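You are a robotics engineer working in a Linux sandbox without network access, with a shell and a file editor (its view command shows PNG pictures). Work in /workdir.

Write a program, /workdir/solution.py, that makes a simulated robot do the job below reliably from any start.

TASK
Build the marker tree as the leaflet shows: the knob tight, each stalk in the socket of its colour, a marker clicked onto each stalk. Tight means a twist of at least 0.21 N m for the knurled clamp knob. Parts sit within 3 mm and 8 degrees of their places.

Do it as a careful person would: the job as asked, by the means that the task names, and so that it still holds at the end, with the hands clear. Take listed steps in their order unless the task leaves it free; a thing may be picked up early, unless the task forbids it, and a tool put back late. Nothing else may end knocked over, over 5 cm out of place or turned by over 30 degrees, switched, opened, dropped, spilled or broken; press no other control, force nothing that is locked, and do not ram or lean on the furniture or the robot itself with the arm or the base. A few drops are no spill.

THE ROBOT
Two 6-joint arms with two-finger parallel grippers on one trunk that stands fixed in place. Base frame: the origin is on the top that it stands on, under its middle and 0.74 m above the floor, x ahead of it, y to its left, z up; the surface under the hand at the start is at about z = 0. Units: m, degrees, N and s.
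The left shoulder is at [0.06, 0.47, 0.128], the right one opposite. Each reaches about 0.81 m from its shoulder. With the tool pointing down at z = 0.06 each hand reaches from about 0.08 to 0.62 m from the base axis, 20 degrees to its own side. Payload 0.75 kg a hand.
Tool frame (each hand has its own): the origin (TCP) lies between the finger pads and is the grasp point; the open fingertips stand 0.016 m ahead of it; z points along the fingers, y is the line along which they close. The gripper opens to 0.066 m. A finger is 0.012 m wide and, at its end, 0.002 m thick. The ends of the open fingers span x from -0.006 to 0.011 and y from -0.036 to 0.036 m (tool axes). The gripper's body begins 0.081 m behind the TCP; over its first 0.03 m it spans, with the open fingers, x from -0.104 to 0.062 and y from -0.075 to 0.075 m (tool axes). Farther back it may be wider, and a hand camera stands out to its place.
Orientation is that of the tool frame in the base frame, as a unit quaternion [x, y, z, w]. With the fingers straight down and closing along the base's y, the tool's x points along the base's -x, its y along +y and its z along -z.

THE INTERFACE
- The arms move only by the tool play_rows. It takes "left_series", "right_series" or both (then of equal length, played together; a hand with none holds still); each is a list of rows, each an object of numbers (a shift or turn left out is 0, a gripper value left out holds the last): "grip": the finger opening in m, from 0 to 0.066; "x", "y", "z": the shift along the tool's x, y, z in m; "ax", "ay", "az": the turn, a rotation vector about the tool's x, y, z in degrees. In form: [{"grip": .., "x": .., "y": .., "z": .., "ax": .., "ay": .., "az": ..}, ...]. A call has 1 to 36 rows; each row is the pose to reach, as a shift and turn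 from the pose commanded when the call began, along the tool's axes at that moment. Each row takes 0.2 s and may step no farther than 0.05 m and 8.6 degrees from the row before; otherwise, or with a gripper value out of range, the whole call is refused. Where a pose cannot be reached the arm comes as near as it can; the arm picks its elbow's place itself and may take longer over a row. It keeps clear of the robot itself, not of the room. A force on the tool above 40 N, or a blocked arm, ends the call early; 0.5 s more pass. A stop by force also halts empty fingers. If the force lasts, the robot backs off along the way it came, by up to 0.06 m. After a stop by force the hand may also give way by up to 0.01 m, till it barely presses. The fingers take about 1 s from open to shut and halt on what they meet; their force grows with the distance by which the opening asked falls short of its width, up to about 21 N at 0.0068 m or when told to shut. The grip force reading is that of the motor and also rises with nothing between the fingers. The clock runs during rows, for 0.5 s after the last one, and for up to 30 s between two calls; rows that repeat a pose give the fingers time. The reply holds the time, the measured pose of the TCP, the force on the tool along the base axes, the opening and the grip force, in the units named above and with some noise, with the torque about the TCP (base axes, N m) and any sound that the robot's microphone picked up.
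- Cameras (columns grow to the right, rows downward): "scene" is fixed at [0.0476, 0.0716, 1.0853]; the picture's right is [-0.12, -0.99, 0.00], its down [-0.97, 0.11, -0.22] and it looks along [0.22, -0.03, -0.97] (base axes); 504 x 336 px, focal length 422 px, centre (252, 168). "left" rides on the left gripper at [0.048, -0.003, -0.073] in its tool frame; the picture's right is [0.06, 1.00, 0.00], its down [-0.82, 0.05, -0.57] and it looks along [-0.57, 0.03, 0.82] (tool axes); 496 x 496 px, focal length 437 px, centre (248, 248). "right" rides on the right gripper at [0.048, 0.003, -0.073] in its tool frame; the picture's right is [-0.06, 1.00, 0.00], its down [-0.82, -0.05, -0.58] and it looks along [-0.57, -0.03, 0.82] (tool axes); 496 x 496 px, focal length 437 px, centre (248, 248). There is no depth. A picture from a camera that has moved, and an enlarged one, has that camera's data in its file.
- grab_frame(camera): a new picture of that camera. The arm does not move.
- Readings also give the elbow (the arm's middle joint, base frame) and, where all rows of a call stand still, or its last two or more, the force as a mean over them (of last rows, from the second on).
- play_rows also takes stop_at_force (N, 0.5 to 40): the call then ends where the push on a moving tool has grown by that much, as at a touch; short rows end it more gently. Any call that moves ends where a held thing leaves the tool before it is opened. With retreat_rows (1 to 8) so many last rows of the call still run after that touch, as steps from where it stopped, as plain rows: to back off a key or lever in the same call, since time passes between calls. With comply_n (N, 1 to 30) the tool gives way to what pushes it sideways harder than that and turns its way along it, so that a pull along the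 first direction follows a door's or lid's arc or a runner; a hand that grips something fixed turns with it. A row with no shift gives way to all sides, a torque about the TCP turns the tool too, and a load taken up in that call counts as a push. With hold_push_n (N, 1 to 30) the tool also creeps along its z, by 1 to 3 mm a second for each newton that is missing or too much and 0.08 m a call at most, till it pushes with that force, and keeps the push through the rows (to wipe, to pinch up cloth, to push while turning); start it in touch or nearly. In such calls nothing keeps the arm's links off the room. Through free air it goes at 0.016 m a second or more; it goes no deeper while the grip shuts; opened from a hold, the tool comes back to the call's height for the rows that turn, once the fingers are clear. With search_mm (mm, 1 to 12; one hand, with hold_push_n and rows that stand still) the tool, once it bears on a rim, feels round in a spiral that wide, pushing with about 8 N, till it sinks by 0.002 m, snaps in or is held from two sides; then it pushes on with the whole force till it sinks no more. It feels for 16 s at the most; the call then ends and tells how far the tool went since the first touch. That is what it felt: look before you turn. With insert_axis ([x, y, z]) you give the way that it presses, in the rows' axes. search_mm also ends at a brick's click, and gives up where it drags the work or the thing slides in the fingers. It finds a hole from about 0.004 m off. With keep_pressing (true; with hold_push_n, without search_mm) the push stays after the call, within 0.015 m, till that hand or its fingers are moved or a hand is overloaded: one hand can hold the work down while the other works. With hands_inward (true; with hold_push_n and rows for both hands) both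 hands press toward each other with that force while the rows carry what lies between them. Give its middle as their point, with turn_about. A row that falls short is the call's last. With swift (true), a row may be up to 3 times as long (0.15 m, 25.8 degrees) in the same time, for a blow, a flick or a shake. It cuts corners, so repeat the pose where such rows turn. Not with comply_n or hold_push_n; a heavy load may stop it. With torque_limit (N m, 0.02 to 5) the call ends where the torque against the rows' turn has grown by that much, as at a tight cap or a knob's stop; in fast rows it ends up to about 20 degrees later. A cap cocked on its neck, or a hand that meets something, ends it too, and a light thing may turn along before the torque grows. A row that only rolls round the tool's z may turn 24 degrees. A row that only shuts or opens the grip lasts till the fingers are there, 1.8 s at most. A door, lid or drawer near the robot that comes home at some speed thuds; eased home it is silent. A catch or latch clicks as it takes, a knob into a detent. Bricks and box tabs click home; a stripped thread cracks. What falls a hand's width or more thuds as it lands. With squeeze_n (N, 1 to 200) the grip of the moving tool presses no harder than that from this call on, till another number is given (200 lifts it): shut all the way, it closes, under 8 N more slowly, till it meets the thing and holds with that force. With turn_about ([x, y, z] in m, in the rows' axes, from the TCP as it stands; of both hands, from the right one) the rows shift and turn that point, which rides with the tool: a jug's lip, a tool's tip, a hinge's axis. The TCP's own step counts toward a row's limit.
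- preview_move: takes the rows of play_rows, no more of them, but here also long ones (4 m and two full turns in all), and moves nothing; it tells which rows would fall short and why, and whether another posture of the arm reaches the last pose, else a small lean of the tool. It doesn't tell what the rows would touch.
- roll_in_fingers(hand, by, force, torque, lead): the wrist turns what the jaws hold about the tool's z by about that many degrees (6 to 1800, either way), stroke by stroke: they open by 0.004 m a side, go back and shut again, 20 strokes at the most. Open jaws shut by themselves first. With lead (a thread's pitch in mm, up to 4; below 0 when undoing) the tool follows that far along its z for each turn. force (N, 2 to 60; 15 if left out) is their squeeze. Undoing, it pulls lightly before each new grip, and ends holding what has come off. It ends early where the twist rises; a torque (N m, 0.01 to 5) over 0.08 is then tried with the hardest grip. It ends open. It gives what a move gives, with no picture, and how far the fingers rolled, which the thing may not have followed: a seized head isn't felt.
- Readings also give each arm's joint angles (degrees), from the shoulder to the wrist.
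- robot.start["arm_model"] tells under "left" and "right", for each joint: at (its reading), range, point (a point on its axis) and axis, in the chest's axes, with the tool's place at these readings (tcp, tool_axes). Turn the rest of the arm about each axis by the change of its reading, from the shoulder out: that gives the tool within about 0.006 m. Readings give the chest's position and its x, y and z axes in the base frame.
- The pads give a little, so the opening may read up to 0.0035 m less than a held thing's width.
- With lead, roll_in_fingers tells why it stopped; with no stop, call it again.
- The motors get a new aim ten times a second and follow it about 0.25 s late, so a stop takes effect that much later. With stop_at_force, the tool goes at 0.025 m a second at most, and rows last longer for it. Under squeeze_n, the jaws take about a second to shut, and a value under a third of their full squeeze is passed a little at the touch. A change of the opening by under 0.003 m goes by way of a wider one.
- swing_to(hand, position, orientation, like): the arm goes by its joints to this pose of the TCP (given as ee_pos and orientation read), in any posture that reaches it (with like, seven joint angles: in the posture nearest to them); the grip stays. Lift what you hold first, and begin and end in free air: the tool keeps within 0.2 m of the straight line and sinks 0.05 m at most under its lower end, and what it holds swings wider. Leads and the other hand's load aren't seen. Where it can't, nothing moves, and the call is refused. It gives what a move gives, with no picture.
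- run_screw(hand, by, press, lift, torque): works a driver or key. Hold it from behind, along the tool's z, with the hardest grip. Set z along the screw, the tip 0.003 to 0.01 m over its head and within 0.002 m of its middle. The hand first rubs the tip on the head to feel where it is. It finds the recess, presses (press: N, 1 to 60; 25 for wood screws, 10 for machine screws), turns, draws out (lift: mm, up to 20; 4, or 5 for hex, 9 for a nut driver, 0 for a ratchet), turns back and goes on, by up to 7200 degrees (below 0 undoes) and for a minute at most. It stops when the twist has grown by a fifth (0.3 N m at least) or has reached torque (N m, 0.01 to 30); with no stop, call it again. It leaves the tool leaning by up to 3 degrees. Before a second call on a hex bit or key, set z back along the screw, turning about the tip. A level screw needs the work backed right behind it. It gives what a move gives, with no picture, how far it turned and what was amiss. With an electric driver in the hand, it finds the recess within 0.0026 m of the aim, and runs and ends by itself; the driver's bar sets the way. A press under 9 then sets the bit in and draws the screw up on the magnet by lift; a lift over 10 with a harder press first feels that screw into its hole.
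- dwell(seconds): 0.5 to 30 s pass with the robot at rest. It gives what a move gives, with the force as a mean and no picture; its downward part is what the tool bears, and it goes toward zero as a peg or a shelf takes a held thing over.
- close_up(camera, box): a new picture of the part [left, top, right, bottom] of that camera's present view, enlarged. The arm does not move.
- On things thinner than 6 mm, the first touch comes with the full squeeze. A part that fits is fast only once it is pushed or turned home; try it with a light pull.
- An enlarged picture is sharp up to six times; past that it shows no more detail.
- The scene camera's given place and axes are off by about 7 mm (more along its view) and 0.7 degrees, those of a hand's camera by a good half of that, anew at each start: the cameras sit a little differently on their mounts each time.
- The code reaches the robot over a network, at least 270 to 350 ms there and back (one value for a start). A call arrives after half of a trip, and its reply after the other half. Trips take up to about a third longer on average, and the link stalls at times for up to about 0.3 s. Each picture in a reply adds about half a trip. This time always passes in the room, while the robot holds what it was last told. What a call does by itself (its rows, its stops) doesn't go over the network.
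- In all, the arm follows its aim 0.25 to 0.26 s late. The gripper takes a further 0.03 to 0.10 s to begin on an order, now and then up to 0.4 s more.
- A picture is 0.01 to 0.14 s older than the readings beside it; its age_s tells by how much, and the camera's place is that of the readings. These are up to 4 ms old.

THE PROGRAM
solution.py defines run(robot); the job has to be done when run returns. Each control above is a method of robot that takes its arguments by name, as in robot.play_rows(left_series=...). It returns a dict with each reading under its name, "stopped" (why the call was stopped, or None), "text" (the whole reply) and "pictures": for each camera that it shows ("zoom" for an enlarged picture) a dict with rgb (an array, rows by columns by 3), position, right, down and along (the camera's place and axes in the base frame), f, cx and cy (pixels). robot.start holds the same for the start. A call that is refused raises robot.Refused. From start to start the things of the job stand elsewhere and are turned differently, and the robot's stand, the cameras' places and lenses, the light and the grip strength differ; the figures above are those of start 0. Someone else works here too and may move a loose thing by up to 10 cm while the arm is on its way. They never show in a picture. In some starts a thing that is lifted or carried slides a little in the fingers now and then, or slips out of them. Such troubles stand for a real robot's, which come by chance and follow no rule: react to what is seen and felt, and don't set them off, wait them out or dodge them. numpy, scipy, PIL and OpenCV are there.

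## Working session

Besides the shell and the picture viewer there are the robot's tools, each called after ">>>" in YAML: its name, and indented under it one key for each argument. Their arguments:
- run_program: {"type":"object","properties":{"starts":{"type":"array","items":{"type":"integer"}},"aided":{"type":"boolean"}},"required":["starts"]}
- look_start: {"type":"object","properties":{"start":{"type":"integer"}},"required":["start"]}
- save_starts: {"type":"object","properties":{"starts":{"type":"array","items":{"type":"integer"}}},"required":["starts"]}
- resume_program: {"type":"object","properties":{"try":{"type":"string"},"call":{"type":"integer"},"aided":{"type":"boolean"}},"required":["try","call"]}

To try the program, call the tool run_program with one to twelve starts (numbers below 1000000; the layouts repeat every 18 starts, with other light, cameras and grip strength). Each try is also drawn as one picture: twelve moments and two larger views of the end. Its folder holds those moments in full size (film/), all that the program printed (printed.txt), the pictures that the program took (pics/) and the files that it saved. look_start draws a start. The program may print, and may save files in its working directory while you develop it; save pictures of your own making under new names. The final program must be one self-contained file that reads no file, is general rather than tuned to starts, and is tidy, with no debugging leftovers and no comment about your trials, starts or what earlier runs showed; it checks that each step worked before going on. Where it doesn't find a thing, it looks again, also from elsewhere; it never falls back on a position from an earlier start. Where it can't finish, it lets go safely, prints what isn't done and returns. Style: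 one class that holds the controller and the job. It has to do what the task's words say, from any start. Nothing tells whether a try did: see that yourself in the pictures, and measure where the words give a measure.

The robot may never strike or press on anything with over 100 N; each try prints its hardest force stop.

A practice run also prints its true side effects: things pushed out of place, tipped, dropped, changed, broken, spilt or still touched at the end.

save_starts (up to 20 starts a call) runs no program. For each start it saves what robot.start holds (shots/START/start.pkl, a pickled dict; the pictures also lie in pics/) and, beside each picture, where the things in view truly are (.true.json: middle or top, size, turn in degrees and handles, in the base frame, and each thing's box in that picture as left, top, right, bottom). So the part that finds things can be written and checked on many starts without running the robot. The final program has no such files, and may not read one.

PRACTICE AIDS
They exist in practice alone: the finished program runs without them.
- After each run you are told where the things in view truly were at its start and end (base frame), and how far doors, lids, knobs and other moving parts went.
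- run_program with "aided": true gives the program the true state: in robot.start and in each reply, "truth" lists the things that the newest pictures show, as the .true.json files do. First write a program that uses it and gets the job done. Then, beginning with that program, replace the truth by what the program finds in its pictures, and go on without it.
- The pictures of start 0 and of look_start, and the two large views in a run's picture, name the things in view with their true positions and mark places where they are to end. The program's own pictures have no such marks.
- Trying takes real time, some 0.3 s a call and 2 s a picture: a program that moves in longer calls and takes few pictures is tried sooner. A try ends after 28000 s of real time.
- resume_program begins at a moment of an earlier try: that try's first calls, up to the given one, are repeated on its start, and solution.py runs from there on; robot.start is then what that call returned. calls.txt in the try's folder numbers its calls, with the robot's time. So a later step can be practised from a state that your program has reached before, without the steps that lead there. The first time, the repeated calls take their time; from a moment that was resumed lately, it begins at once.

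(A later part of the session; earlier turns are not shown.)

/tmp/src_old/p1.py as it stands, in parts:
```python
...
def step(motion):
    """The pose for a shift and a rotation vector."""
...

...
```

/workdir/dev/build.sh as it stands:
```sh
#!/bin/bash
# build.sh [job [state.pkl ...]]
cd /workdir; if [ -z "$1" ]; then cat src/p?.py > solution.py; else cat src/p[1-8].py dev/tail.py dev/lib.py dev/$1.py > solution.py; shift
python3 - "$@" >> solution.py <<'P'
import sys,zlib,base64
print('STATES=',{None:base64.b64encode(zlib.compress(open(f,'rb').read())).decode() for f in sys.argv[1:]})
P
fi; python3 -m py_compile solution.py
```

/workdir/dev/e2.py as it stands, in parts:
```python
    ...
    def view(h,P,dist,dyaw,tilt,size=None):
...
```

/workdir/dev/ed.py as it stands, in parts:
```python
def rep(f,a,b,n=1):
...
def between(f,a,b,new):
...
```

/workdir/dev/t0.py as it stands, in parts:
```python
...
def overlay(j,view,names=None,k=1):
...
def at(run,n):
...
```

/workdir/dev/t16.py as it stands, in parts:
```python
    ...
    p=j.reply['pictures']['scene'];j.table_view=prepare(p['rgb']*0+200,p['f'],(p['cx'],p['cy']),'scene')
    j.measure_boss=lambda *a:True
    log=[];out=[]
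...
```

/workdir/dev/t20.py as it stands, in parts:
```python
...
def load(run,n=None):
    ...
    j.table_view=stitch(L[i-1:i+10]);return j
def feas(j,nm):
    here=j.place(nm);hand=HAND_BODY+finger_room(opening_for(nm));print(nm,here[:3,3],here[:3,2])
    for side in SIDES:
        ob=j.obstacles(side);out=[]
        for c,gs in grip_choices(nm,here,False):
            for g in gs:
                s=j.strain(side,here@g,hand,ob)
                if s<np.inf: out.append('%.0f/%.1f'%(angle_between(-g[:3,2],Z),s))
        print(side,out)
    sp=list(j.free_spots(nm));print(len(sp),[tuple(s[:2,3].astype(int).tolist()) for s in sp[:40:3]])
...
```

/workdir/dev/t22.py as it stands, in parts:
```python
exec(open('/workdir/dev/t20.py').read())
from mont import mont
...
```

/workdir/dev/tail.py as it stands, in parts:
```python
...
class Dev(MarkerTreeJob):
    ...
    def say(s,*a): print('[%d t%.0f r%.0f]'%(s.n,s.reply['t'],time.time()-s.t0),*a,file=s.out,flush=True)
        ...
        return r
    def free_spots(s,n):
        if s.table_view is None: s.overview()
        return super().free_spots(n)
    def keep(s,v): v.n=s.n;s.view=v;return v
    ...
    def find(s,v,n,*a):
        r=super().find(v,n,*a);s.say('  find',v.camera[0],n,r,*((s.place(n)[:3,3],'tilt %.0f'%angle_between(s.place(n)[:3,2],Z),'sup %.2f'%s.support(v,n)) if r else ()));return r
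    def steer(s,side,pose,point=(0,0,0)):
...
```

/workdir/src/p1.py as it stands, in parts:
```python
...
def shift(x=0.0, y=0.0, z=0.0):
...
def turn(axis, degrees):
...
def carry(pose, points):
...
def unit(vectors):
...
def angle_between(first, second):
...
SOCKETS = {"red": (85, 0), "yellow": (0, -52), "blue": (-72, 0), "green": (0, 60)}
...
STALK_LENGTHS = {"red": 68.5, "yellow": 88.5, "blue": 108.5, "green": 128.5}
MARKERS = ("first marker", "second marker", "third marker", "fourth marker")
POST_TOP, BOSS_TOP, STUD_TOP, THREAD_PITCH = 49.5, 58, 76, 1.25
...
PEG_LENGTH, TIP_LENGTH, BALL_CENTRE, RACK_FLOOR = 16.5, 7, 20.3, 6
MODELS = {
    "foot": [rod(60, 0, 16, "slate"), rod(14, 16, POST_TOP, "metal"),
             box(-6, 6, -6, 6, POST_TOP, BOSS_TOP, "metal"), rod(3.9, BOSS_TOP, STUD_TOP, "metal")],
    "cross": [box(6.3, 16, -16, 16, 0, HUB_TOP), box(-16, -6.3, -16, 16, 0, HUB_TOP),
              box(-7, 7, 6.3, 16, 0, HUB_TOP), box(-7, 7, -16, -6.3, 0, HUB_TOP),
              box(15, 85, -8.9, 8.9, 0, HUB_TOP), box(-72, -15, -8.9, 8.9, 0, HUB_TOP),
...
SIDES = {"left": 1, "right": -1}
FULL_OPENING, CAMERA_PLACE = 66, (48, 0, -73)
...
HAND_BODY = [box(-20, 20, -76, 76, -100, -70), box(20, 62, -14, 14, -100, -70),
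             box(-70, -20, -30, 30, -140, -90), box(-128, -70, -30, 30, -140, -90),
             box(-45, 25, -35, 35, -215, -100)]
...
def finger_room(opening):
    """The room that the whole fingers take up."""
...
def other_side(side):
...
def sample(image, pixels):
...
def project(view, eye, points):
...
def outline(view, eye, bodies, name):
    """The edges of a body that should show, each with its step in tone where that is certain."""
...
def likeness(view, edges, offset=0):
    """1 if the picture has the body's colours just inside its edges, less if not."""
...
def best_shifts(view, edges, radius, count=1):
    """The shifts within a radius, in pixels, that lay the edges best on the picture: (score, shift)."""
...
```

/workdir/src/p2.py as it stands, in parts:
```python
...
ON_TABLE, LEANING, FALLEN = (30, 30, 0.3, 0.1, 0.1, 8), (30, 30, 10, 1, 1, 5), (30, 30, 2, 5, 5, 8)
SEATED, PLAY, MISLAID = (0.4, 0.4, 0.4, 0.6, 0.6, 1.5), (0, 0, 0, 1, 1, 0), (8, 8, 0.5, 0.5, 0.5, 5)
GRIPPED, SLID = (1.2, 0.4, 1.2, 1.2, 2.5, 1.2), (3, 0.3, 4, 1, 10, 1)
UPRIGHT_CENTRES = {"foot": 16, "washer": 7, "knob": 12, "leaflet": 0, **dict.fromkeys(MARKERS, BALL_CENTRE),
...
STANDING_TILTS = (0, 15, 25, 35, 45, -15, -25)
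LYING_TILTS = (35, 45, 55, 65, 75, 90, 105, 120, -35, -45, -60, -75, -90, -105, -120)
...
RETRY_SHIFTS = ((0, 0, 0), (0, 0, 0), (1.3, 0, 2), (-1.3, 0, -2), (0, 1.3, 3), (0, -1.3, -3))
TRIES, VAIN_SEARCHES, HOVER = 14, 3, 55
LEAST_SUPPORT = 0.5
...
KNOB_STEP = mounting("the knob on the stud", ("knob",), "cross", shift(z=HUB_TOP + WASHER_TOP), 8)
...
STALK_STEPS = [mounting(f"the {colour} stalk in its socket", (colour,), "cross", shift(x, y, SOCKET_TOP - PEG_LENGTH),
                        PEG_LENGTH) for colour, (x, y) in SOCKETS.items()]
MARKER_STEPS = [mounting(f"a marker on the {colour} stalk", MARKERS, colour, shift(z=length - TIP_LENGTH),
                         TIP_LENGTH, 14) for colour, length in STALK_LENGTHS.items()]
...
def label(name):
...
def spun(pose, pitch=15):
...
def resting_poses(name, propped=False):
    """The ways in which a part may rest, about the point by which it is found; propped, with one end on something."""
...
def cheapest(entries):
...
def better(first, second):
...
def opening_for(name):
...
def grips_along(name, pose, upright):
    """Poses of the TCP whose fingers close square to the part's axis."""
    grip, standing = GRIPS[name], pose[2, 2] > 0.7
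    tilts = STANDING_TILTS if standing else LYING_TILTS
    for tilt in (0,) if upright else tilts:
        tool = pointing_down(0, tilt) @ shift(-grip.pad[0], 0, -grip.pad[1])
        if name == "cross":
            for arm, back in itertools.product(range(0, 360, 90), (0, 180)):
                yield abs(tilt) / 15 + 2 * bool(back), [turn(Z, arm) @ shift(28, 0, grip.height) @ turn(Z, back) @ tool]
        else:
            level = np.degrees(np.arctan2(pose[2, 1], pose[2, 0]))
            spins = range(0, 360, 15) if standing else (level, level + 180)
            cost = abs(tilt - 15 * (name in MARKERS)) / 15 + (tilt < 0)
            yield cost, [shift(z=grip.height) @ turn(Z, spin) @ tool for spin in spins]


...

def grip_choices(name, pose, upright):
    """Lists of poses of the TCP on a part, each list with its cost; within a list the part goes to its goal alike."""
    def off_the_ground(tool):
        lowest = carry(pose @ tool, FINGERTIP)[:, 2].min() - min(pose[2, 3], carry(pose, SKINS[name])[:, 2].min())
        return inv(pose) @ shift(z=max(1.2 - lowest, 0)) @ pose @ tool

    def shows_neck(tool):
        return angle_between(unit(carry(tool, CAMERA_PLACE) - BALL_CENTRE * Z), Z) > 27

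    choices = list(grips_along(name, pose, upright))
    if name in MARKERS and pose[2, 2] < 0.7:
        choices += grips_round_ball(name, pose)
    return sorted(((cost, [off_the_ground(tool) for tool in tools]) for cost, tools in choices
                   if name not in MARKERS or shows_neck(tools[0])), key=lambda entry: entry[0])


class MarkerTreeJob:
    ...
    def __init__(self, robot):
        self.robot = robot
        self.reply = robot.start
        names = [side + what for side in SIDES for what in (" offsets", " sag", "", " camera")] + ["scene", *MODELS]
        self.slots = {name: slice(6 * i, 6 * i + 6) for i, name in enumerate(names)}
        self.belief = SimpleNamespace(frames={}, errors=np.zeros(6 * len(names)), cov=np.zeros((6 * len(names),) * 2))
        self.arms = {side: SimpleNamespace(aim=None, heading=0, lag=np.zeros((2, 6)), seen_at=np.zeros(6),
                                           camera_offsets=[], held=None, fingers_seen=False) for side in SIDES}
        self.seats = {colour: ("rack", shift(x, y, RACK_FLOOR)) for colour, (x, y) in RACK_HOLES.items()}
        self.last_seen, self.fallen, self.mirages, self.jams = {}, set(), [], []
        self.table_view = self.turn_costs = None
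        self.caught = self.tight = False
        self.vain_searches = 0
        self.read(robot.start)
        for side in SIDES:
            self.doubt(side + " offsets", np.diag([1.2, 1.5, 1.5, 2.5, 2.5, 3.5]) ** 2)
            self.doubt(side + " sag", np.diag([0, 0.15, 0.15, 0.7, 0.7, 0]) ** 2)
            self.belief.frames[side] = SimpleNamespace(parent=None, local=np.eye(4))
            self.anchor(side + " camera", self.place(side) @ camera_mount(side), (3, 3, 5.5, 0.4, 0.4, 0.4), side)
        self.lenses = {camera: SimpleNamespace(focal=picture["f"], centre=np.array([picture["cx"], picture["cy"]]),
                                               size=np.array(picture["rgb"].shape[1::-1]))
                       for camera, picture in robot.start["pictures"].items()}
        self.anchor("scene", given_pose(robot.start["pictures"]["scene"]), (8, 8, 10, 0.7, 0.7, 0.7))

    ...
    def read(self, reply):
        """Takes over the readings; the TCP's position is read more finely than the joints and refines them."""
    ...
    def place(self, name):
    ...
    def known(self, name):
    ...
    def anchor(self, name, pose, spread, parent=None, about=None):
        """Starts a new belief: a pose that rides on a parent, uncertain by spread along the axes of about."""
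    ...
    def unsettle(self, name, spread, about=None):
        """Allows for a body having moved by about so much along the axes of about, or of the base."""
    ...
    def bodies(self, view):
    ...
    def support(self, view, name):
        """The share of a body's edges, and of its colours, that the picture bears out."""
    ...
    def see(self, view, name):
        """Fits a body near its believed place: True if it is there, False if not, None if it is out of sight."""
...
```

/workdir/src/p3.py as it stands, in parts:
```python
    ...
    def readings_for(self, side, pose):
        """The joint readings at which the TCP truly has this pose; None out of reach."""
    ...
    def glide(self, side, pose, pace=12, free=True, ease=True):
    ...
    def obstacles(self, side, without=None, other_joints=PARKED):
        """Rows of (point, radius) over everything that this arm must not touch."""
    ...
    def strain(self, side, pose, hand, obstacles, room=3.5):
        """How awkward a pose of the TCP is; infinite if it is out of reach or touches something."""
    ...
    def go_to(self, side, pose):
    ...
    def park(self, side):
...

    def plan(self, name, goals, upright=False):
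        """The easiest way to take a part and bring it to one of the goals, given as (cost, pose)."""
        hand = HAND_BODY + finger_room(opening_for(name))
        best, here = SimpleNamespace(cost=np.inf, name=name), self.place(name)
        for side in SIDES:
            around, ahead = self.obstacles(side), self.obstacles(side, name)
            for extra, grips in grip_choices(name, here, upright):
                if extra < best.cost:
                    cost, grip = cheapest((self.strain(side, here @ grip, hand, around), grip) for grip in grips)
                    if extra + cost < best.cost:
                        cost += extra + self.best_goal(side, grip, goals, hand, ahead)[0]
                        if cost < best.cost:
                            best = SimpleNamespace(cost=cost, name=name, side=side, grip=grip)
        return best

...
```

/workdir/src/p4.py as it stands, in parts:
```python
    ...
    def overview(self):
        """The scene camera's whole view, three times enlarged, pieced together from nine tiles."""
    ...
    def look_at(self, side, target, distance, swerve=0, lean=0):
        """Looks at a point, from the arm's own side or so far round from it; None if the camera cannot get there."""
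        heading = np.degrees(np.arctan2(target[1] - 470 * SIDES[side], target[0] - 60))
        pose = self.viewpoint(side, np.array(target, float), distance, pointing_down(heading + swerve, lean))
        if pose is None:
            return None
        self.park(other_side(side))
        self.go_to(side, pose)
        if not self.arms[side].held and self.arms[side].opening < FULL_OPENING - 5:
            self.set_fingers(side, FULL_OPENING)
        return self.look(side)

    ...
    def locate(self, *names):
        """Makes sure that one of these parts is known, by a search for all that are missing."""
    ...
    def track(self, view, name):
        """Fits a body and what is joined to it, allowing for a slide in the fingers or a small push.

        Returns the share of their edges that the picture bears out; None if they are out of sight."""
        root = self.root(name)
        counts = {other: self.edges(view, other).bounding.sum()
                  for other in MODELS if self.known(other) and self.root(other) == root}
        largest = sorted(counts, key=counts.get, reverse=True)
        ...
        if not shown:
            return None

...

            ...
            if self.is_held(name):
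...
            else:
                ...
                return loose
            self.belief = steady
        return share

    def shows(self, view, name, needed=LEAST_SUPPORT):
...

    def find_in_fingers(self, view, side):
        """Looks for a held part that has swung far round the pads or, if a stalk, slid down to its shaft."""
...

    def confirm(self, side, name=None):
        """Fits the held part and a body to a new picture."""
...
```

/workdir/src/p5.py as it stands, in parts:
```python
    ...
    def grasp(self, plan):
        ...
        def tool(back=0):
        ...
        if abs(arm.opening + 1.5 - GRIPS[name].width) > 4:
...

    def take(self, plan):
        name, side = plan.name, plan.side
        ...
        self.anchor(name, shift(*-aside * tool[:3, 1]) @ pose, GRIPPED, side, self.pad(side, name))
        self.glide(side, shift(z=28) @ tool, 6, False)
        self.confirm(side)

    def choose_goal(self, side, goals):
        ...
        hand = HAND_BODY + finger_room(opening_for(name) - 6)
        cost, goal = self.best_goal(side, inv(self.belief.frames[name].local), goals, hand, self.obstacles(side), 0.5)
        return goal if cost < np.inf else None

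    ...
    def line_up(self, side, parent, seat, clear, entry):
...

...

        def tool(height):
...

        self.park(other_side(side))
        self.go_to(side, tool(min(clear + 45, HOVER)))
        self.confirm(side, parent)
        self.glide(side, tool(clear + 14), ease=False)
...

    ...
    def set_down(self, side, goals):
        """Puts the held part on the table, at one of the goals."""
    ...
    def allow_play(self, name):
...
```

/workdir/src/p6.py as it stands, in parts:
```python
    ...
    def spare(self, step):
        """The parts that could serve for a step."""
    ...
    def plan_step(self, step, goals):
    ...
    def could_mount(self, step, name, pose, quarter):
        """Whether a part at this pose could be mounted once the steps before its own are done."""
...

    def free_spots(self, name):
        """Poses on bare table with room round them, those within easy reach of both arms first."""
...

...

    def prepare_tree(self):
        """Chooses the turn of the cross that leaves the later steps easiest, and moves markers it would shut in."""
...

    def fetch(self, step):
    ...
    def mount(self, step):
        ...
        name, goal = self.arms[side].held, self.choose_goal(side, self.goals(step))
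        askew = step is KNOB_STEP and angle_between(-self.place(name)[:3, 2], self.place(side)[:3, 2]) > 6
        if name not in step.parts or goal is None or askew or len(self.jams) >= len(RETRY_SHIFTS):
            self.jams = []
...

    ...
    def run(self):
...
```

View /workdir/v/m.png

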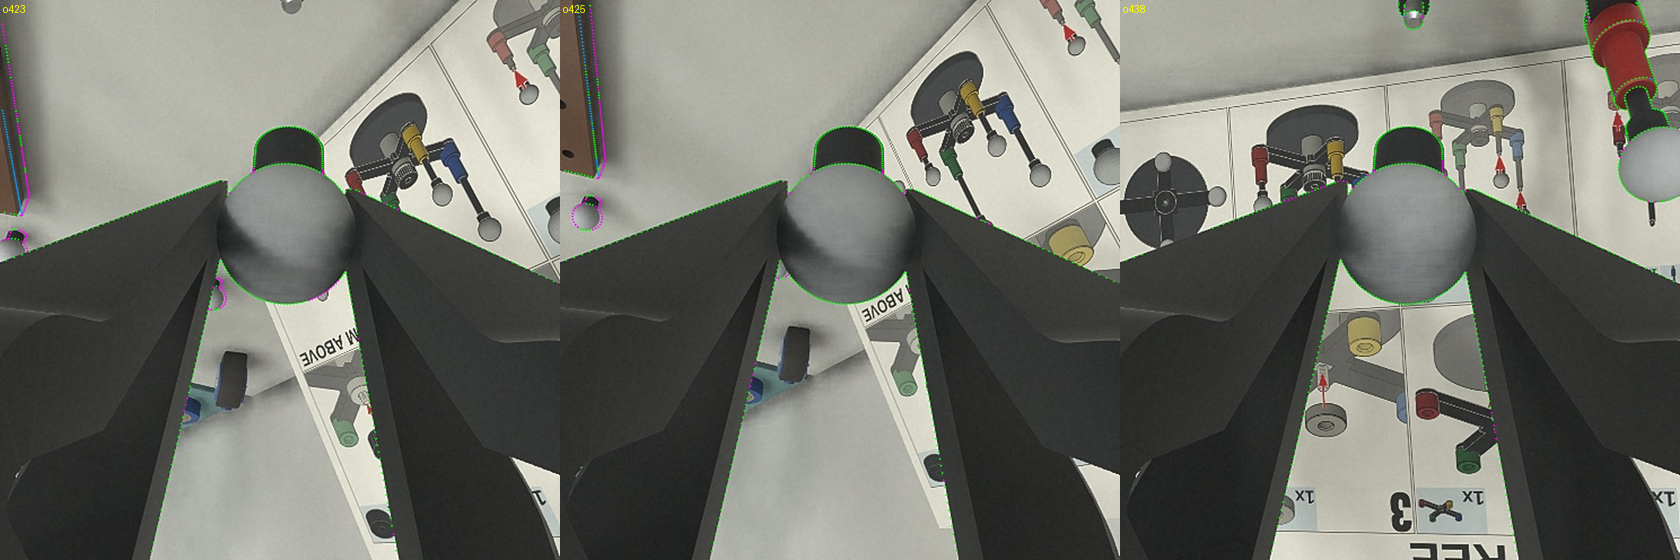

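```bash
cd /workdir; export OMP_NUM_THREADS=1 OPENBLAS_NUM_THREADS=1 PYTHONPATH=$PYTHONPATH:/workdir/dev; cp -r src dev/src_027; python3 - <<'P'
from ed import *
# A: held ball
rep('p2.py','''GRIPPED, SLID = (1.2, 0.4, 1.2, 1.2, 2.5, 1.2), (3, 0.3, 4, 1, 10, 1)''','''GRIPPED, SLID, ROLLED = (1.2, 0.4, 1.2, 1.2, 2.5, 1.2), (3, 0.3, 4, 1, 10, 1), (3, 0.6, 4, 10, 10, 10)''')
rep('p4.py','''                self.unsettle(name, SLID, self.pad(self.belief.frames[name].parent, name))''','''                self.unsettle(name, ROLLED if name in MARKERS else SLID, self.pad(self.belief.frames[name].parent, name))''')
rep('p4.py','''            self.belief = steady
        return share
''','''            self.belief = steady
        return share if share >= 0.35 or sum(counts.values()) >= 30 else None
''')
rep('p4.py','''None if they are out of sight."""
        root''','''None if too little is in sight to tell."""
        root''')
between('p4.py','    def find_in_fingers(','    def confirm(','''    def evidence(self, view, name):
        """By how many the edges of a body that the picture bears out exceed those that it does not."""
        return (2 * self.support(view, name) - 1) * self.edges(view, name).bounding.sum()

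    def find_in_fingers(self, view, side):
        """Looks for a held part that has swung far round the pads, rolled between them, or slid down to its shaft."""
        name, before = self.arms[side].held, self.belief
        pad, pose, guesses = self.pad(side, name), self.place(name), []
        slides = range(0, int(STALK_LENGTHS[name]) - 30, 5) if name in SOCKETS else (0,)
        rolls = range(-40, 41, 8) if name in MARKERS else (0,)
        for slide, swing, roll in itertools.product(slides, range(-48, 49, 8), rolls):
            guess = pad @ turn(Y, swing) @ turn(X, roll) @ inv(pad) @ pose @ shift(z=-slide)
            edges = outline(view, self.place(view.camera), {**self.bodies(view), name: (guess, MODELS[name])}, name)
            if edges.bounding.sum() >= 20:
                score = best_shifts(view, edges, 12)[0][0] * likeness(view, edges)
                guesses.append((score * np.sqrt(edges.bounding.sum()), guess))
        best = (max(self.evidence(view, name), 0) + 0.15 * self.edges(view, name).bounding.sum(), before)
        for _, guess in sorted(guesses, key=lambda entry: -entry[0])[:6]:
            self.belief = copy.deepcopy(before)
            self.anchor(name, guess, (3, 0.6, 4, 5, 5, 5) if name in MARKERS else (3, 0.6, 4, 1.5, 5, 1.5), side, pad)
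            self.see(view, name)
            best = better(best, (self.evidence(view, name), self.belief))
        self.belief = best[1]

''')
rep('p2.py','''def grip_choices(''','''def shows_neck(tool, least=27):
    """Whether the hand's camera sees the neck of a marker past its ball, with the TCP at this pose on it."""
    return angle_between(unit(carry(tool, CAMERA_PLACE) - BALL_CENTRE * Z), Z) > least


def grip_choices(''')
rep('p2.py','''    def shows_neck(tool):
        return angle_between(unit(carry(tool, CAMERA_PLACE) - BALL_CENTRE * Z), Z) > 27

''','')
rep('p6.py','''        askew = step is KNOB_STEP and angle_between(-self.place(name)[:3, 2], self.place(side)[:3, 2]) > 6
''','''        grip = inv(self.belief.frames[name].local)
        askew = name == "knob" and angle_between(-grip[:3, 2], Z) > 6 or name in MARKERS and not shows_neck(grip, 23)
''')
# B: plans
between('p3.py','    def plan(self',None,'''    def within_reach(self, side, pose):
        joints = self.readings_for(side, pose)
        return joints is not None and joints[2] > 19

    def grip_cost(self, side, pose, hand, obstacles):
        """How awkward it is to come to a grip and lift from it; one that has just failed costs more."""
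        if not (self.within_reach(side, pose @ shift(z=-45)) and self.within_reach(side, shift(z=LIFT) @ pose)):
            return np.inf
        failures = sum(other == side and norm(between(pose, missed)) < 25 for other, missed in self.missed_grips)
        return self.strain(side, pose, hand, obstacles) + 2 * failures

    def plan(self, name, goals, upright=False):
        """The easiest way to take a part and bring it to one of the goals, given as (cost, pose)."""
        hand = HAND_BODY + finger_room(opening_for(name))
        best, here = SimpleNamespace(cost=np.inf, name=name), self.place(name)
        for side in SIDES:
            around, ahead = self.obstacles(side), self.obstacles(side, name)
            for extra, grips in grip_choices(name, here, upright):
                if extra < best.cost:
                    cost, grip = cheapest((self.grip_cost(side, here @ grip, hand, around), grip) for grip in grips)
                    if extra + cost < best.cost:
                        cost += extra + self.best_goal(side, grip, goals, hand, ahead)[0]
                        if cost < best.cost:
                            best = SimpleNamespace(cost=cost, name=name, side=side, grip=grip)
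        return best

    def best_goal(self, side, grip, goals, hand, obstacles, room=3.5):
        """The easiest of the goals for a part in this grip; once it is held, a narrower room has to do."""
        return cheapest((extra + self.strain(side, shift(z=4) @ goal @ grip, hand, obstacles, room), goal)
                        for extra, goal in goals
                        if extra < np.inf and self.within_reach(side, shift(z=HOVER - 3.5 * (3.5 - room)) @ goal @ grip))

''')
rep('p2.py','TRIES, VAIN_SEARCHES, HOVER = 14, 3, 55','TRIES, VAIN_SEARCHES = 14, 3\nHOVER, LIFT = 55, 28')
rep('p2.py','''self.last_seen, self.fallen, self.mirages, self.jams = {}, set(), [], []''','''self.last_seen, self.fallen = {}, set()
        self.mirages, self.jams, self.missed_grips = [], [], []''')
rep('p5.py','''        self.park(other_side(side))
        self.allow_play(name)
''','''        self.park(other_side(side))
        self.allow_play(name)
        self.missed_grips.append((side, tool()))
''')
rep('p5.py','''            raise RuntimeError(f"the fingers missed {label(name)}")
''','''            raise RuntimeError(f"the fingers missed {label(name)}")
        self.missed_grips.clear()
''')
rep('p5.py','self.glide(side, shift(z=28) @ tool, 6, False)','self.glide(side, shift(z=LIFT) @ tool, 6, False)')
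# C: resting places
between('p6.py','    def free_spots(','    def prepare_tree(','''    def is_bare(self, point, room, taken):
        """Whether a point of the table lies so far from all that is taken, and the table round it shows nothing."""
        steps = np.linspace(-1, 1, 11) * min(room - 10, 30)
        square = np.array([(point[0] + x, point[1] + y, 0) for x in steps for y in steps])
        return (np.min(norm(taken[:, :2] - point[:2], axis=1) - taken[:, 3]) > room and np.ptp(
            sample(self.table_view.tone, project(self.table_view, self.place("scene"), square)), axis=0).max() < 0.15)

    def resting_places(self, name):
        """Lists of goals on bare table; within a list the part rests alike.

        The steadier way to rest comes first, and with it the spots within easy reach of both arms."""
        taken = self.obstacles("left", name)
        taken = taken[taken[:, 2] < 120]
        if self.known("foot") and "cross" not in self.seats:
            taken = np.vstack([taken, (*self.place("foot")[:3, 3], 100)])
        spots = []
        for x, y in sorted(itertools.product(range(120, 461, 20), range(-340, 341, 20)),
                           key=lambda spot: np.hypot(spot[0] - 60, abs(spot[1]) + 470) + 2 * max(200 - spot[0], 0)):
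            if (len(spots) < 14 and all(norm(spot[:2, 3] - (x, y)) > 50 for spot in spots)
                    and self.is_bare(np.array([x, y]), 125 if name == "cross" else 50, taken)):
                spots.append(shift(x, y))
        standing = [[(9 * (name in SOCKETS), pose) for pose in spun(spot)] for spot in spots]
        lying = [spot @ rest for rest in resting_poses(name)[1::5 if name in SOCKETS else 2] for spot in spots]
        if name not in SOCKETS:
            return standing + [[(1, pose)] for pose in lying]
        return [[(1, pose)] for pose in lying if all(self.is_bare(carry(pose, share * STALK_LENGTHS[name] * Z), 25, taken)
                                                     for share in (0, 0.7, 1))] + standing

    def relay(self, step, name, quarter):
        """Moves a part to a place from which it can be mounted when its turn comes."""
        for side in SIDES:
            self.park(side)
        self.overview()
        for goals in self.resting_places(name):
            plan = self.plan(name, goals)
            if plan.cost < np.inf and self.could_mount(step, name, goals[0][1], quarter):
                self.take(plan)
                return self.set_down(plan.side, goals)
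        raise RuntimeError(f"no hand can bring {label(name)} to its seat")

    def put_aside(self, side):
        self.set_down(side, [goal for goals in self.resting_places(self.arms[side].held) for goal in goals])

''')
P
sed -i 's/    def free_spots(s,n):/    def resting_places(s,n):/; s/return super().free_spots(n)/return super().resting_places(n)/' dev/tail.py; sed -n 1,40p dev/t0.py | cut -c1-200; awk 'length>120{print FILENAME":"FNR":"$0}' src/p?.py
```

```text
import sys,time,pickle,glob,json
sys.path.insert(0,'/workdir/dev')
exec(''.join(open(f).read() for f in sorted(glob.glob('/workdir/src/p?.py'))))
np.set_printoptions(precision=1,suppress=True,linewidth=170)
def overlay(j,view,names=None,k=1):
    im=cv2.resize(view.rgb,None,fx=k,fy=k,interpolation=cv2.INTER_CUBIC).copy()
    for name in names or j.bodies(view):
        e=j.edges(view,name)
        if not len(e.pixels): continue
        m,f=find_edges(view,e,e.pixels,2.5)
        for a,ok,b in zip(e.pixels,f&(abs(m)<1.2),e.bounding):
            cv2.circle(im,(int((a[0]*k-.5)*16),int((a[1]*k-.5)*16)),11,(0,255,0) if ok else (255,0,255) if b else (0,160,255),-1,cv2.LINE_AA,4)
    return im
def truth(s):
    T={}
    for f in glob.glob(f'/workdir/shots/{s%18}/pics/*.true.json'):
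        for t in json.load(open(f))['things']: T[(t['name'],tuple(t['centre']))]=t
    return list(T.values())
def stitch(L):
    pics=[list(x['pictures'].values())[0] for n,kw,x in L[1:] if x.get('pictures')]
    whole=cv2.resize(pics[0]['rgb'],None,fx=3,fy=3).astype(np.float32)
    for p in pics[1:]:
        x,y=int(756-p['cx']),int(504-p['cy']);part=whole[y:y+336,x:x+504]
        part[:]=p['rgb']*(part.mean((0,1))/p['rgb'].mean((0,1)))
    return prepare(np.clip(whole,0,255).astype(np.uint8),pics[1]['f'],(756,504),'scene')
def at(run,n):
    d=glob.glob(f'/workdir/runs/{run}')[0];L=pickle.load(open(d+'/log.pkl','rb'))
    j=MarkerTreeJob.__new__(MarkerTreeJob);vars(j).update(pickle.load(open(d+'/s%03d.pkl'%n,'rb')))
    c=L[n][1]['camera'];p=L[n][2]['pictures'][c];j.log=L
    return j,prepare(p['rgb'],p['f'],(p['cx'],p['cy']),camera_frame(c))
src/p3.py:290:                        if extra < np.inf and self.within_reach(side, shift(z=HOVER - 3.5 * (3.5 - room)) @ goal @ grip))
src/p4.py:146:                self.unsettle(name, ROLLED if name in MARKERS else SLID, self.pad(self.belief.frames[name].parent, name))
src/p6.py:75:        return [[(1, pose)] for pose in lying if all(self.is_bare(carry(pose, share * STALK_LENGTHS[name] * Z), 25, taken)
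```

```bash
cd /workdir; export OMP_NUM_THREADS=1 OPENBLAS_NUM_THREADS=1 PYTHONPATH=$PYTHONPATH:/workdir/dev; python3 - <<'P'
from ed import *
between('p3.py','    def best_goal(',None,'''    def best_goal(self, side, grip, goals, hand, obstacles, held=False):
        """The easiest of the goals for a part in this grip; once it is held, narrower margins have to do."""
        room, hover = (0.5, HOVER - 10) if held else (3.5, HOVER)
        return cheapest((extra + self.strain(side, shift(z=4) @ goal @ grip, hand, obstacles, room), goal)
                        for extra, goal in goals
                        if extra < np.inf and self.within_reach(side, shift(z=hover) @ goal @ grip))

''')
rep('p5.py','goals, hand, self.obstacles(side), 0.5)','goals, hand, self.obstacles(side), True)')
rep('p4.py','''                self.unsettle(name, ROLLED if name in MARKERS else SLID, self.pad(self.belief.frames[name].parent, name))''','''                pad = self.pad(self.belief.frames[name].parent, name)
                self.unsettle(name, ROLLED if name in MARKERS else SLID, pad)''')
rep('p6.py','''        if name not in SOCKETS:
            return standing + [[(1, pose)] for pose in lying]
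        return [[(1, pose)] for pose in lying if all(self.is_bare(carry(pose, share * STALK_LENGTHS[name] * Z), 25, taken)
                                                     for share in (0, 0.7, 1))] + standing
''','''        if name not in SOCKETS:
            return standing + [[(1, pose)] for pose in lying]
        along = np.outer((0, 0.7, 1), STALK_LENGTHS[name] * Z)
        return [[(1, pose)] for pose in lying
                if all(self.is_bare(point, 25, taken) for point in carry(pose, along))] + standing
''')
P
awk 'length>120{print FILENAME":"FNR":"$0}' src/p?.py
cat > dev/t24.py <<'P'
exec(open('/workdir/dev/t20.py').read().split('def feas')[0])
j,v=at('027_start206',417);nm='first marker'
print(j.track(v,nm),between(np.eye(4),j.belief.frames[nm].local),j.support(v,nm),j.edges(v,nm).bounding.sum());a=overlay(j,v,[nm],2)[200:620,280:700]
j,v=at('027_start206',417);t=time.time();j.find_in_fingers(v,'right');print(time.time()-t,between(np.eye(4),j.belief.frames[nm].local),j.support(v,nm));b=overlay(j,v,[nm],2)[200:620,280:700]
j,v=at('027_start206',458);t=time.time();j.find_in_fingers(v,'right');print(time.time()-t,between(np.eye(4),j.belief.frames[nm].local),j.support(v,nm));c=overlay(j,v,[nm],2)[200:620,280:700]
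cv2.imwrite('/workdir/v/m.png',np.hstack([a,b,c])[...,::-1])
def sim(j,step):
    j.missed_grips=[];j.park=lambda s:0;j.overview=lambda:0
    def take(p): print(' RELAY',p.name,p.side,'%.1f'%p.cost,'tilt %.0f'%angle_between(-p.grip[:3,2],Z),j.place(p.name)[:3,3]);j.p=p
    def sd(side,goals): j.seats.pop(j.p.name,None);j.anchor(j.p.name,goals[0][1],ON_TABLE);print(' to',goals[0][1][:3,3],goals[0][1][:3,2])
    j.take,j.set_down=take,sd
    t=time.time()
    try: j.fetch(step)
    except RuntimeError as e: print(e)
    print('%.0fs'%(time.time()-t))
sim(load('027_start206'),STALK_STEPS[3]);sim(load('027_start210'),STALK_STEPS[1]);sim(load('027_start210',250),STALK_STEPS[1]);sim(load('027_start210',201),STALK_STEPS[0]);sim(load('027_start207',234),STALK_STEPS[0])
P
python3 dev/t24.py
```

```text
0.9852941176470589 [   8.4    4.    23.4    2.3 -164.8   16.4] 0.9852941176470589 134
1.9479851722717285 [   8.4    4.    23.4    1.  -164.8   16.6] 0.9855072463768116
2.2054531574249268 [   8.3    5.7   21.3   11.8 -164.    22.6] 0.9395973154362416
 RELAY green right 10.5 tilt 90 [294.1 -39.4   6.2]
0s
 RELAY yellow right 10.2 tilt 0 [ 441.1 -340.6   -0.2]
 to [200.   0.   0.] [0. 0. 1.]
 RELAY yellow left 1.8 tilt 0 [200.   0.   0.]
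48s
 RELAY yellow right 8.5 tilt 45 [ 265.9 -158.7    6.5]
1s
 RELAY red right 7.9 tilt 45 [ 266.7 -211.     6.4]
0s
 RELAY red left 5.9 tilt 15 [ 227.9 -144.4    6.4]
1s
```

View /workdir/v/m.png

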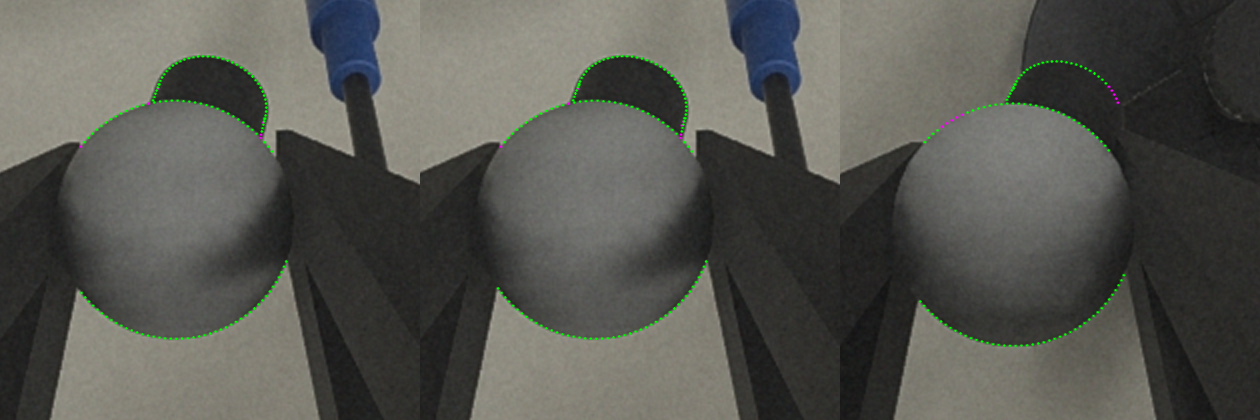

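```bash
cd /workdir; export OMP_NUM_THREADS=1 OPENBLAS_NUM_THREADS=1 PYTHONPATH=$PYTHONPATH:/workdir/dev; python3 - <<'P'
from ed import *
between('p6.py','        standing = [[(9 *','    def relay(','''        standing = [(9 * (name in SOCKETS), spot) for spot in spots]
        lying = [(1, spot @ rest) for rest in resting_poses(name)[1::5 if name in SOCKETS else 2] for spot in spots]
        if name in SOCKETS:
            along = np.outer((0, 0.7, 1), STALK_LENGTHS[name] * Z)
            lying = [(cost, pose) for cost, pose in lying
                     if all(self.is_bare(point, 25, taken) for point in carry(pose, along))]
        return [[(cost, goal) for goal in spun(pose)] for cost, pose in sorted(standing + lying, key=lambda way: way[0])]

''')
rep('p5.py','''        self.go_to(side, tool(min(clear + 45, HOVER)))
''','''        hover = min(clear + 45, HOVER)
        self.go_to(side, tool(hover if self.within_reach(side, tool(hover)) else hover - 10))
''')
P
awk 'length>120{print FILENAME":"FNR":"$0}' src/p?.py; sed -i '2,5d' dev/t24.py; sed -i 's/^sim(load(.027_start206.).*/sim(load("027_start210"),STALK_STEPS[1])/; /imwrite/d' dev/t24.py; python3 dev/t24.py; cat dev/jdrop.py | head -40
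```

```text
src/p6.py:77:        return [[(cost, goal) for goal in spun(pose)] for cost, pose in sorted(standing + lying, key=lambda way: way[0])]
 RELAY yellow right 10.2 tilt 0 [ 441.1 -340.6   -0.2]
 to [200.   0.   0.] [0. 0. 1.]
 RELAY yellow left 1.8 tilt 0 [200.   0.   0.]
71s
def job(d):
    rng=np.random.default_rng(int(abs(d.robot.start['right_ee_pos'][0])*1e4)+int(d.robot.start['pictures']['scene']['rgb'].sum())%1000)
    s_,m_=rng.permutation(list(SOCKETS)),rng.permutation(MARKERS)
    low={str(s_[0]),str(m_[0])}
    high={str(s_[1]):rng.uniform(50,80),str(m_[1]):rng.uniform(20,60),str(rng.choice(['knob','washer','cross'])):rng.uniform(30,60)}
    d.say('DROPS',low,high)
    def drop(side):
        d.say('FORCED',d.arms[side].held,d.place(d.arms[side].held)[:3,3]);d.set_fingers(side,d.arms[side].opening+12);d.set_fingers(side,0);raise RuntimeError('forced drop')
    take=Dev.take
    def t(s,plan):
        take(s,plan)
        if plan.name in low: low.discard(plan.name);drop(plan.side)
        if plan.name in high:
            s.back_off(plan.side,high.pop(plan.name)*Z);drop(plan.side)
    Dev.take=t
    d.run()
```

```bash
cd /workdir; export OMP_NUM_THREADS=1 OPENBLAS_NUM_THREADS=1 PYTHONPATH=$PYTHONPATH:/workdir/dev; python3 - <<'P'
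from ed import *
rep('p6.py','''        return [[(cost, goal) for goal in spun(pose)] for cost, pose in sorted(standing + lying, key=lambda way: way[0])]
''','''        ways = lying + standing if name in SOCKETS else standing + lying
        return [[(cost, goal) for goal in spun(pose)] for cost, pose in ways]
''')
P
cat > dev/t25.py <<'P'
exec(open('/workdir/dev/t20.py').read().split('def feas')[0])
j=load('027_start210');j.missed_grips=[];nm='yellow'
P=j.resting_places(nm);print(len(P),sorted({tuple(carry(g[0][1],32*Z)[:2].round().astype(int).tolist()) for g in P if g[0][0]==1}),[tuple(g[0][1][:2,3].astype(int).tolist()) for g in P if g[0][0]==9])
for g in P:
    if g[0][0]==1:
        p=j.plan(nm,g);print(carry(g[0][1],32*Z)[:2],g[0][1][:2,2],'%.1f'%p.cost,j.could_mount(STALK_STEPS[1],nm,g[0][1],0),end=' | ')
P
python3 dev/t25.py | cut -c1-2500
```

```text
116 [(120, -60), (120, 60), (120, 160), (140, 0), (160, 120), (180, 60), (200, 0), (200, 260), (240, 40), (340, 260), (360, 60), (380, -180), (380, 0), (420, -220)] [(200, 0), (240, 40), (380, 0), (180, 60), (140, 0), (360, 60), (160, 120), (120, -60), (120, 60), (380, -180), (200, 260), (420, -220), (340, 260), (120, 160)]
[200.   0.] [1. 0.] inf True | [180.  60.] [1. 0.] inf True | [140.   0.] [1. 0.] inf True | [120.  60.] [1. 0.] inf True | [200. 260.] [1. 0.] inf True | [ 420. -220.] [1. 0.] inf False | [340. 260.] [1. 0.] inf True | [200.   0.] [0.9 0.5] inf True | [240.  40.] [0.9 0.5] inf False | [140.   0.] [0.9 0.5] inf True | [120. -60.] [0.9 0.5] inf True | [120.  60.] [0.9 0.5] inf False | [200. 260.] [0.9 0.5] inf True | [200.   0.] [0.5 0.9] inf False | [140.   0.] [0.5 0.9] inf True | [120. -60.] [0.5 0.9] inf True | [120.  60.] [0.5 0.9] inf True | [ 380. -180.] [0.5 0.9] inf False | [200. 260.] [0.5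 0.9] inf True | [120. 160.] [0.5 0.9] inf False | [200.   0.] [0. 1.] inf True | [380.   0.] [0. 1.] inf True | [180.  60.] [0. 1.] inf False | [140.   0.] [0. 1.] inf True | [360.  60.] [0. 1.] inf False | [120. -60.] [0. 1.] inf False | [120.  60.] [0. 1.] inf False | [ 380. -180.] [0. 1.] inf False | [ 420. -220.] [0. 1.] inf False | [340. 260.] [0. 1.] inf True | [120. 160.] [0. 1.] inf False | [200.   0.] [-0.5  0.9] inf True | [240.  40.] [-0.5  0.9] inf False | [380.   0.] [-0.5  0.9] inf True | [180.  60.] [-0.5  0.9] inf True | [140.   0.] [-0.5  0.9] inf True | [160. 120.] [-0.5  0.9] inf False | [120.  60.] [-0.5  0.9] inf True | [ 420. -220.] [-0.5  0.9] inf False | [120. 160.] [-0.5  0.9] inf True | [200.   0.] [-0.9  0.5] inf True | [180.  60.] [-0.9  0.5] inf True | [140.   0.] [-0.9  0.5] inf True | [160. 120.] [-0.9  0.5] inf True | [120. -60.] [-0.9  0.5] inf False | [120.  60.] [-0.9  0.5] inf True | [ 420. -220.] [-0.9  0.5] inf False | [120. 160.] [-0.9  0.5] inf True | [200.   0.] [-1.  0.] inf True | [180.  60.] [-1.  0.] inf True | [120. -60.] [-1.  0.] inf False | [120.  60.] [-1.  0.] inf True | [ 380. -180.] [-1.  0.] inf False | [200. 260.] [-1.  0.] inf True | [ 420. -220.] [-1.  0.] inf False | [340. 260.] [-1.  0.] inf True | [120. 160.] [-1.  0.] inf True | [200.   0.] [-0.9 -0.5] inf True | [240.  40.] [-0.9 -0.5] inf True | [180.  60.] [-0.9 -0.5] inf True | [140.   0.] [-0.9 -0.5] inf False | [120. -60.] [-0.9 -0.5] inf True | [ 380. -180.] [-0.9 -0.5] inf False | [200. 260.] [-0.9 -0.5] inf False | [ 420. -220.] [-0.9 -0.5] inf False | [200.   0.] [-0.5 -0.9] inf True | [240.  40.] [-0.5 -0.9] inf True | [180.  60.] [-0.5 -0.9] inf True | [140.   0.] [-0.5 -0.9] inf True | [160. 120.] [-0.5 -0.9] inf True | [120. -60.] [-0.5 -0.9] inf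 True | [120. 160.] [-0.5 -0.9] inf True | [240.  40.] [-0. -1.] inf True | [380.   0.] [-0. -
```

```bash
cd /workdir; export OMP_NUM_THREADS=1 OPENBLAS_NUM_THREADS=1 PYTHONPATH=$PYTHONPATH:/workdir/dev; python3 - <<'P'
from ed import *
rep('p2.py','''    tilts = STANDING_TILTS if standing else LYING_TILTS
''','''    tilts = STANDING_TILTS + (55, 65) * (name in SOCKETS) if standing else LYING_TILTS
''')
P
sed -i 's/^sim(load("027_start210"),STALK_STEPS\[1\])/sim(load("027_start210"),STALK_STEPS[1]);sim(load("027_start210",250),STALK_STEPS[1]);sim(load("027_start210",201),STALK_STEPS[0])/' dev/t24.py; python3 dev/t24.py
sed -i 's/j.measure_boss=lambda \*a:True/j.measure_boss=lambda *a:True;j.park=lambda s:0;j.overview=lambda:0/' dev/t16.py
(python3 dev/t16.py $(seq 100 108) > /tmp/a.txt 2>&1 & python3 dev/t16.py $(seq 109 117) > /tmp/b.txt 2>&1; wait); cat /tmp/a.txt /tmp/b.txt | cut -c1-290
```

```text
 RELAY yellow right 9.1 tilt 65 [ 441.1 -340.6   -0.2]
 to [168.    0.    7.5] [1. 0. 0.]
 RELAY yellow left 8.0 tilt 65 [168.    0.    7.5]
3s
 RELAY yellow right 8.5 tilt 45 [ 265.9 -158.7    6.5]
1s
 RELAY red right 7.9 tilt 45 [ 266.7 -211.     6.4]
1s
100 cro:l0/31.2 was:l0/4.1 kno:l0/2.2 red:r0/2.5 yel:r0/3.3 blu:r15/5.0 gre:r25/5.8 fou:r15/1.2 sec:r15/1.3 fir:r15/1.7 thi:l15/1.9 51s [30.4 30.3 31.3 29. ]
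101 cro:l0/32.1 was:l0/4.2 kno:l0/2.3 red:r0/2.5 yel:r0/3.5 blu:r25/5.4 gre:l25/5.7 thi:r15/1.4 fou:r15/1.4 fir:l15/1.6 sec:l15/2.0 47s [35.8 31.1 30.  33.2]
102 cro:l0/69.6 was:l0/4.0 kno:l0/2.2 red:r45/8.0 yel:r45/8.6 blu:r35/6.9 gre:l25/5.6 fir:l15/1.2 thi:l15/1.6 fou:l25/2.7 sec:r35/3.8 59s [67.9 84.9 70.3 67.3] RELAY knob right 1.2 from [ 105. -155.] to [200.   0.]
103 cro:l0/31.2 was:l0/3.9 kno:l0/2.3 red:r0/2.5 yel:r15/3.8 blu:r15/4.9 gre:l25/5.4 sec:r15/1.3 fou:r15/1.5 fir:r15/1.5 thi:r15/1.8 41s [31.2 35.2 29.1 30.6]
104 cro:l0/30.9 was:r0/3.9 kno:r0/2.2 red:r0/2.4 yel:r0/3.2 blu:r15/5.0 gre:r25/6.0 fir:r15/1.2 thi:r15/1.3 sec:l15/1.2 fou:r15/1.4 31s [28.2 28.  28.1 28.2]
105 cro:l0/38.1 was:l15/5.1 kno:l0/2.2 red:r0/3.6 yel:r0/3.3 blu:r25/5.3 gre:l25/5.9 fir:r15/1.3 sec:l15/1.3 fou:r25/2.9 thi:r35/4.0 38s [35.2 40.9 37.8 36.2]
106 cro:l0/38.8 was:r15/5.5 kno:l0/3.5 red:r0/2.5 yel:r15/4.0 blu:r35/6.7 gre:l25/5.3 fir:r15/1.2 thi:l15/1.4 fou:l15/1.9 sec:r35/3.6 51s [38.5 37.6 36.  41. ]
107 cro:r15/56.7 was:r0/3.9 kno:r0/2.2 red:r0/2.5 yel:r0/3.3 blu:r15/5.0 gre:r25/6.1 fir:r15/1.3 fou:l15/1.4 sec:r15/1.6 thi:r15/1.9 46s [52.3 52.6 52.  51.9] RELAY knob left 2.2 from [443.   6.] to [200.   0.]
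108 cro:l0/32.7 was:r0/4.0 kno:l0/2.9 red:r0/2.2 yel:r0/3.0 blu:r15/4.8 gre:r25/6.1 thi:r15/1.2 sec:r15/1.7 fou:r15/1.7 fir:r15/2.2 51s [30.1 31.8 29.9 30.5]
109 cro:l0/59.4 was:r15/5.3 kno:l0/2.3 red:r0/4.4 yel:r25/5.5 blu:r15/5.1 gre:r25/6.0 sec:r15/1.3 fir:l15/1.4 thi:l15/1.4 fou:r15/1.7 60s [58.8 59.6 60.3 57.2] RELAY knob right 1.4 from [450. -73.] to [220. -60.]
110 cro:l0/37.3 was:l0/3.9 kno:l0/2.2 red:r0/2.5 yel:r0/3.5 blu:r15/4.9 gre:r25/6.0 fou:r15/1.2 thi:r15/1.6 sec:l25/2.4 fir:r45/6.4 54s [34.7 35.8 54.  38.3]
111 cro:l0/32.0 was:r0/3.9 kno:r0/2.2 red:r0/2.5 yel:r0/3.4 blu:r15/4.8 gre:r25/6.1 sec:r15/1.4 fir:r15/1.7 thi:r15/1.8 fou:r15/1.9 37s [29.8 29.6 29.9 29.9]
112 cro:l0/30.9 was:l0/3.9 kno:r0/2.2 red:r0/2.5 yel:r0/3.4 blu:r15/4.9 gre:l25/5.5 thi:r15/1.3 sec:l15/1.5 fir:l15/1.5 fou:r15/1.9 51s [28.8 30.7 30.8 34.4]
113 cro:l15/60.6 was:l15/5.3 kno:r0/2.2 red:r0/3.9 yel:r0/3.3 blu:r15/4.9 gre:r25/6.1 fir:r15/1.4 thi:r15/1.7 fou:r15/1.8 sec:l25/2.7 41s [56.4 56.  79.1 55.4] RELAY knob right 3.0 from [ 90. -30.] to [200.  40.]
114 cro:l0/31.1 was:l0/4.0 kno:r0/2.5 red:r0/2.5 yel:r15/3.8 blu:r15/4.9 gre:l25/5.3 thi:r15/1.3 fou:r15/1.4 sec:r15/1.4 fir:r15/1.8 36s [30.8 28.9 29.  29.7]
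115 cro:l0/63.0 was:l0/4.0 kno:r0/2.2 red:r0/2.5 yel:r0/3.8 blu:r15/4.9 gre:l25/6.1 sec:l15/1.3 fir:l15/1.4 thi:r15/1.8 fou:r74/8.7 59s RELAY first marker left 1.7 from [89. -9.] to [360.   0.] [62.1 61.1 62.5 60.7]
116 cro:l0/32.2 was:l0/4.0 kno:r0/2.2 red:r0/2.4 yel:r0/3.2 blu:r15/5.0 gre:r25/6.1 fir:r15/1.4 thi:r15/1.5 sec:r15/1.6 fou:r15/1.8 41s [29.8 31.1 29.3 30.3]
117 cro:l0/89.7 was:l0/4.0 kno:l0/2.2 red:l15/6.1 yel:r25/5.5 blu:r25/5.5 gre:l25/5.8 fou:l15/1.3 fir:l25/2.9 sec:r35/3.6 thi:l15/1.3 70s RELAY fourth marker right 2.5 from [ 220. -269.] to [260.   0.] [ 92.7  91.4 108.9  87.5] RELAY knob right 1.2 from [ 304. -170.] to [200.  40.] RELAY t
```

```bash
cd /workdir; cat > dev/jrelay.py <<'P'
def job(d):
    rng=np.random.default_rng(int(d.robot.start['pictures']['scene']['rgb'].sum())%100000)
    todo={STALK_STEPS[i].title for i in rng.permutation(4)[:3]}|{MARKER_STEPS[rng.integers(4)].title}
    fetch=Dev.fetch
    def f(s,step):
        if step.title in todo:
            todo.discard(step.title);s.locate(*s.spare(step));s.say('FORCED relay',step.title)
            s.relay(step,s.plan_step(step,s.goals(step)).name,0)
        fetch(s,step)
    Dev.fetch=f
    d.run()
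P
dev/build.sh jrelay
```

```text
(no output)
```

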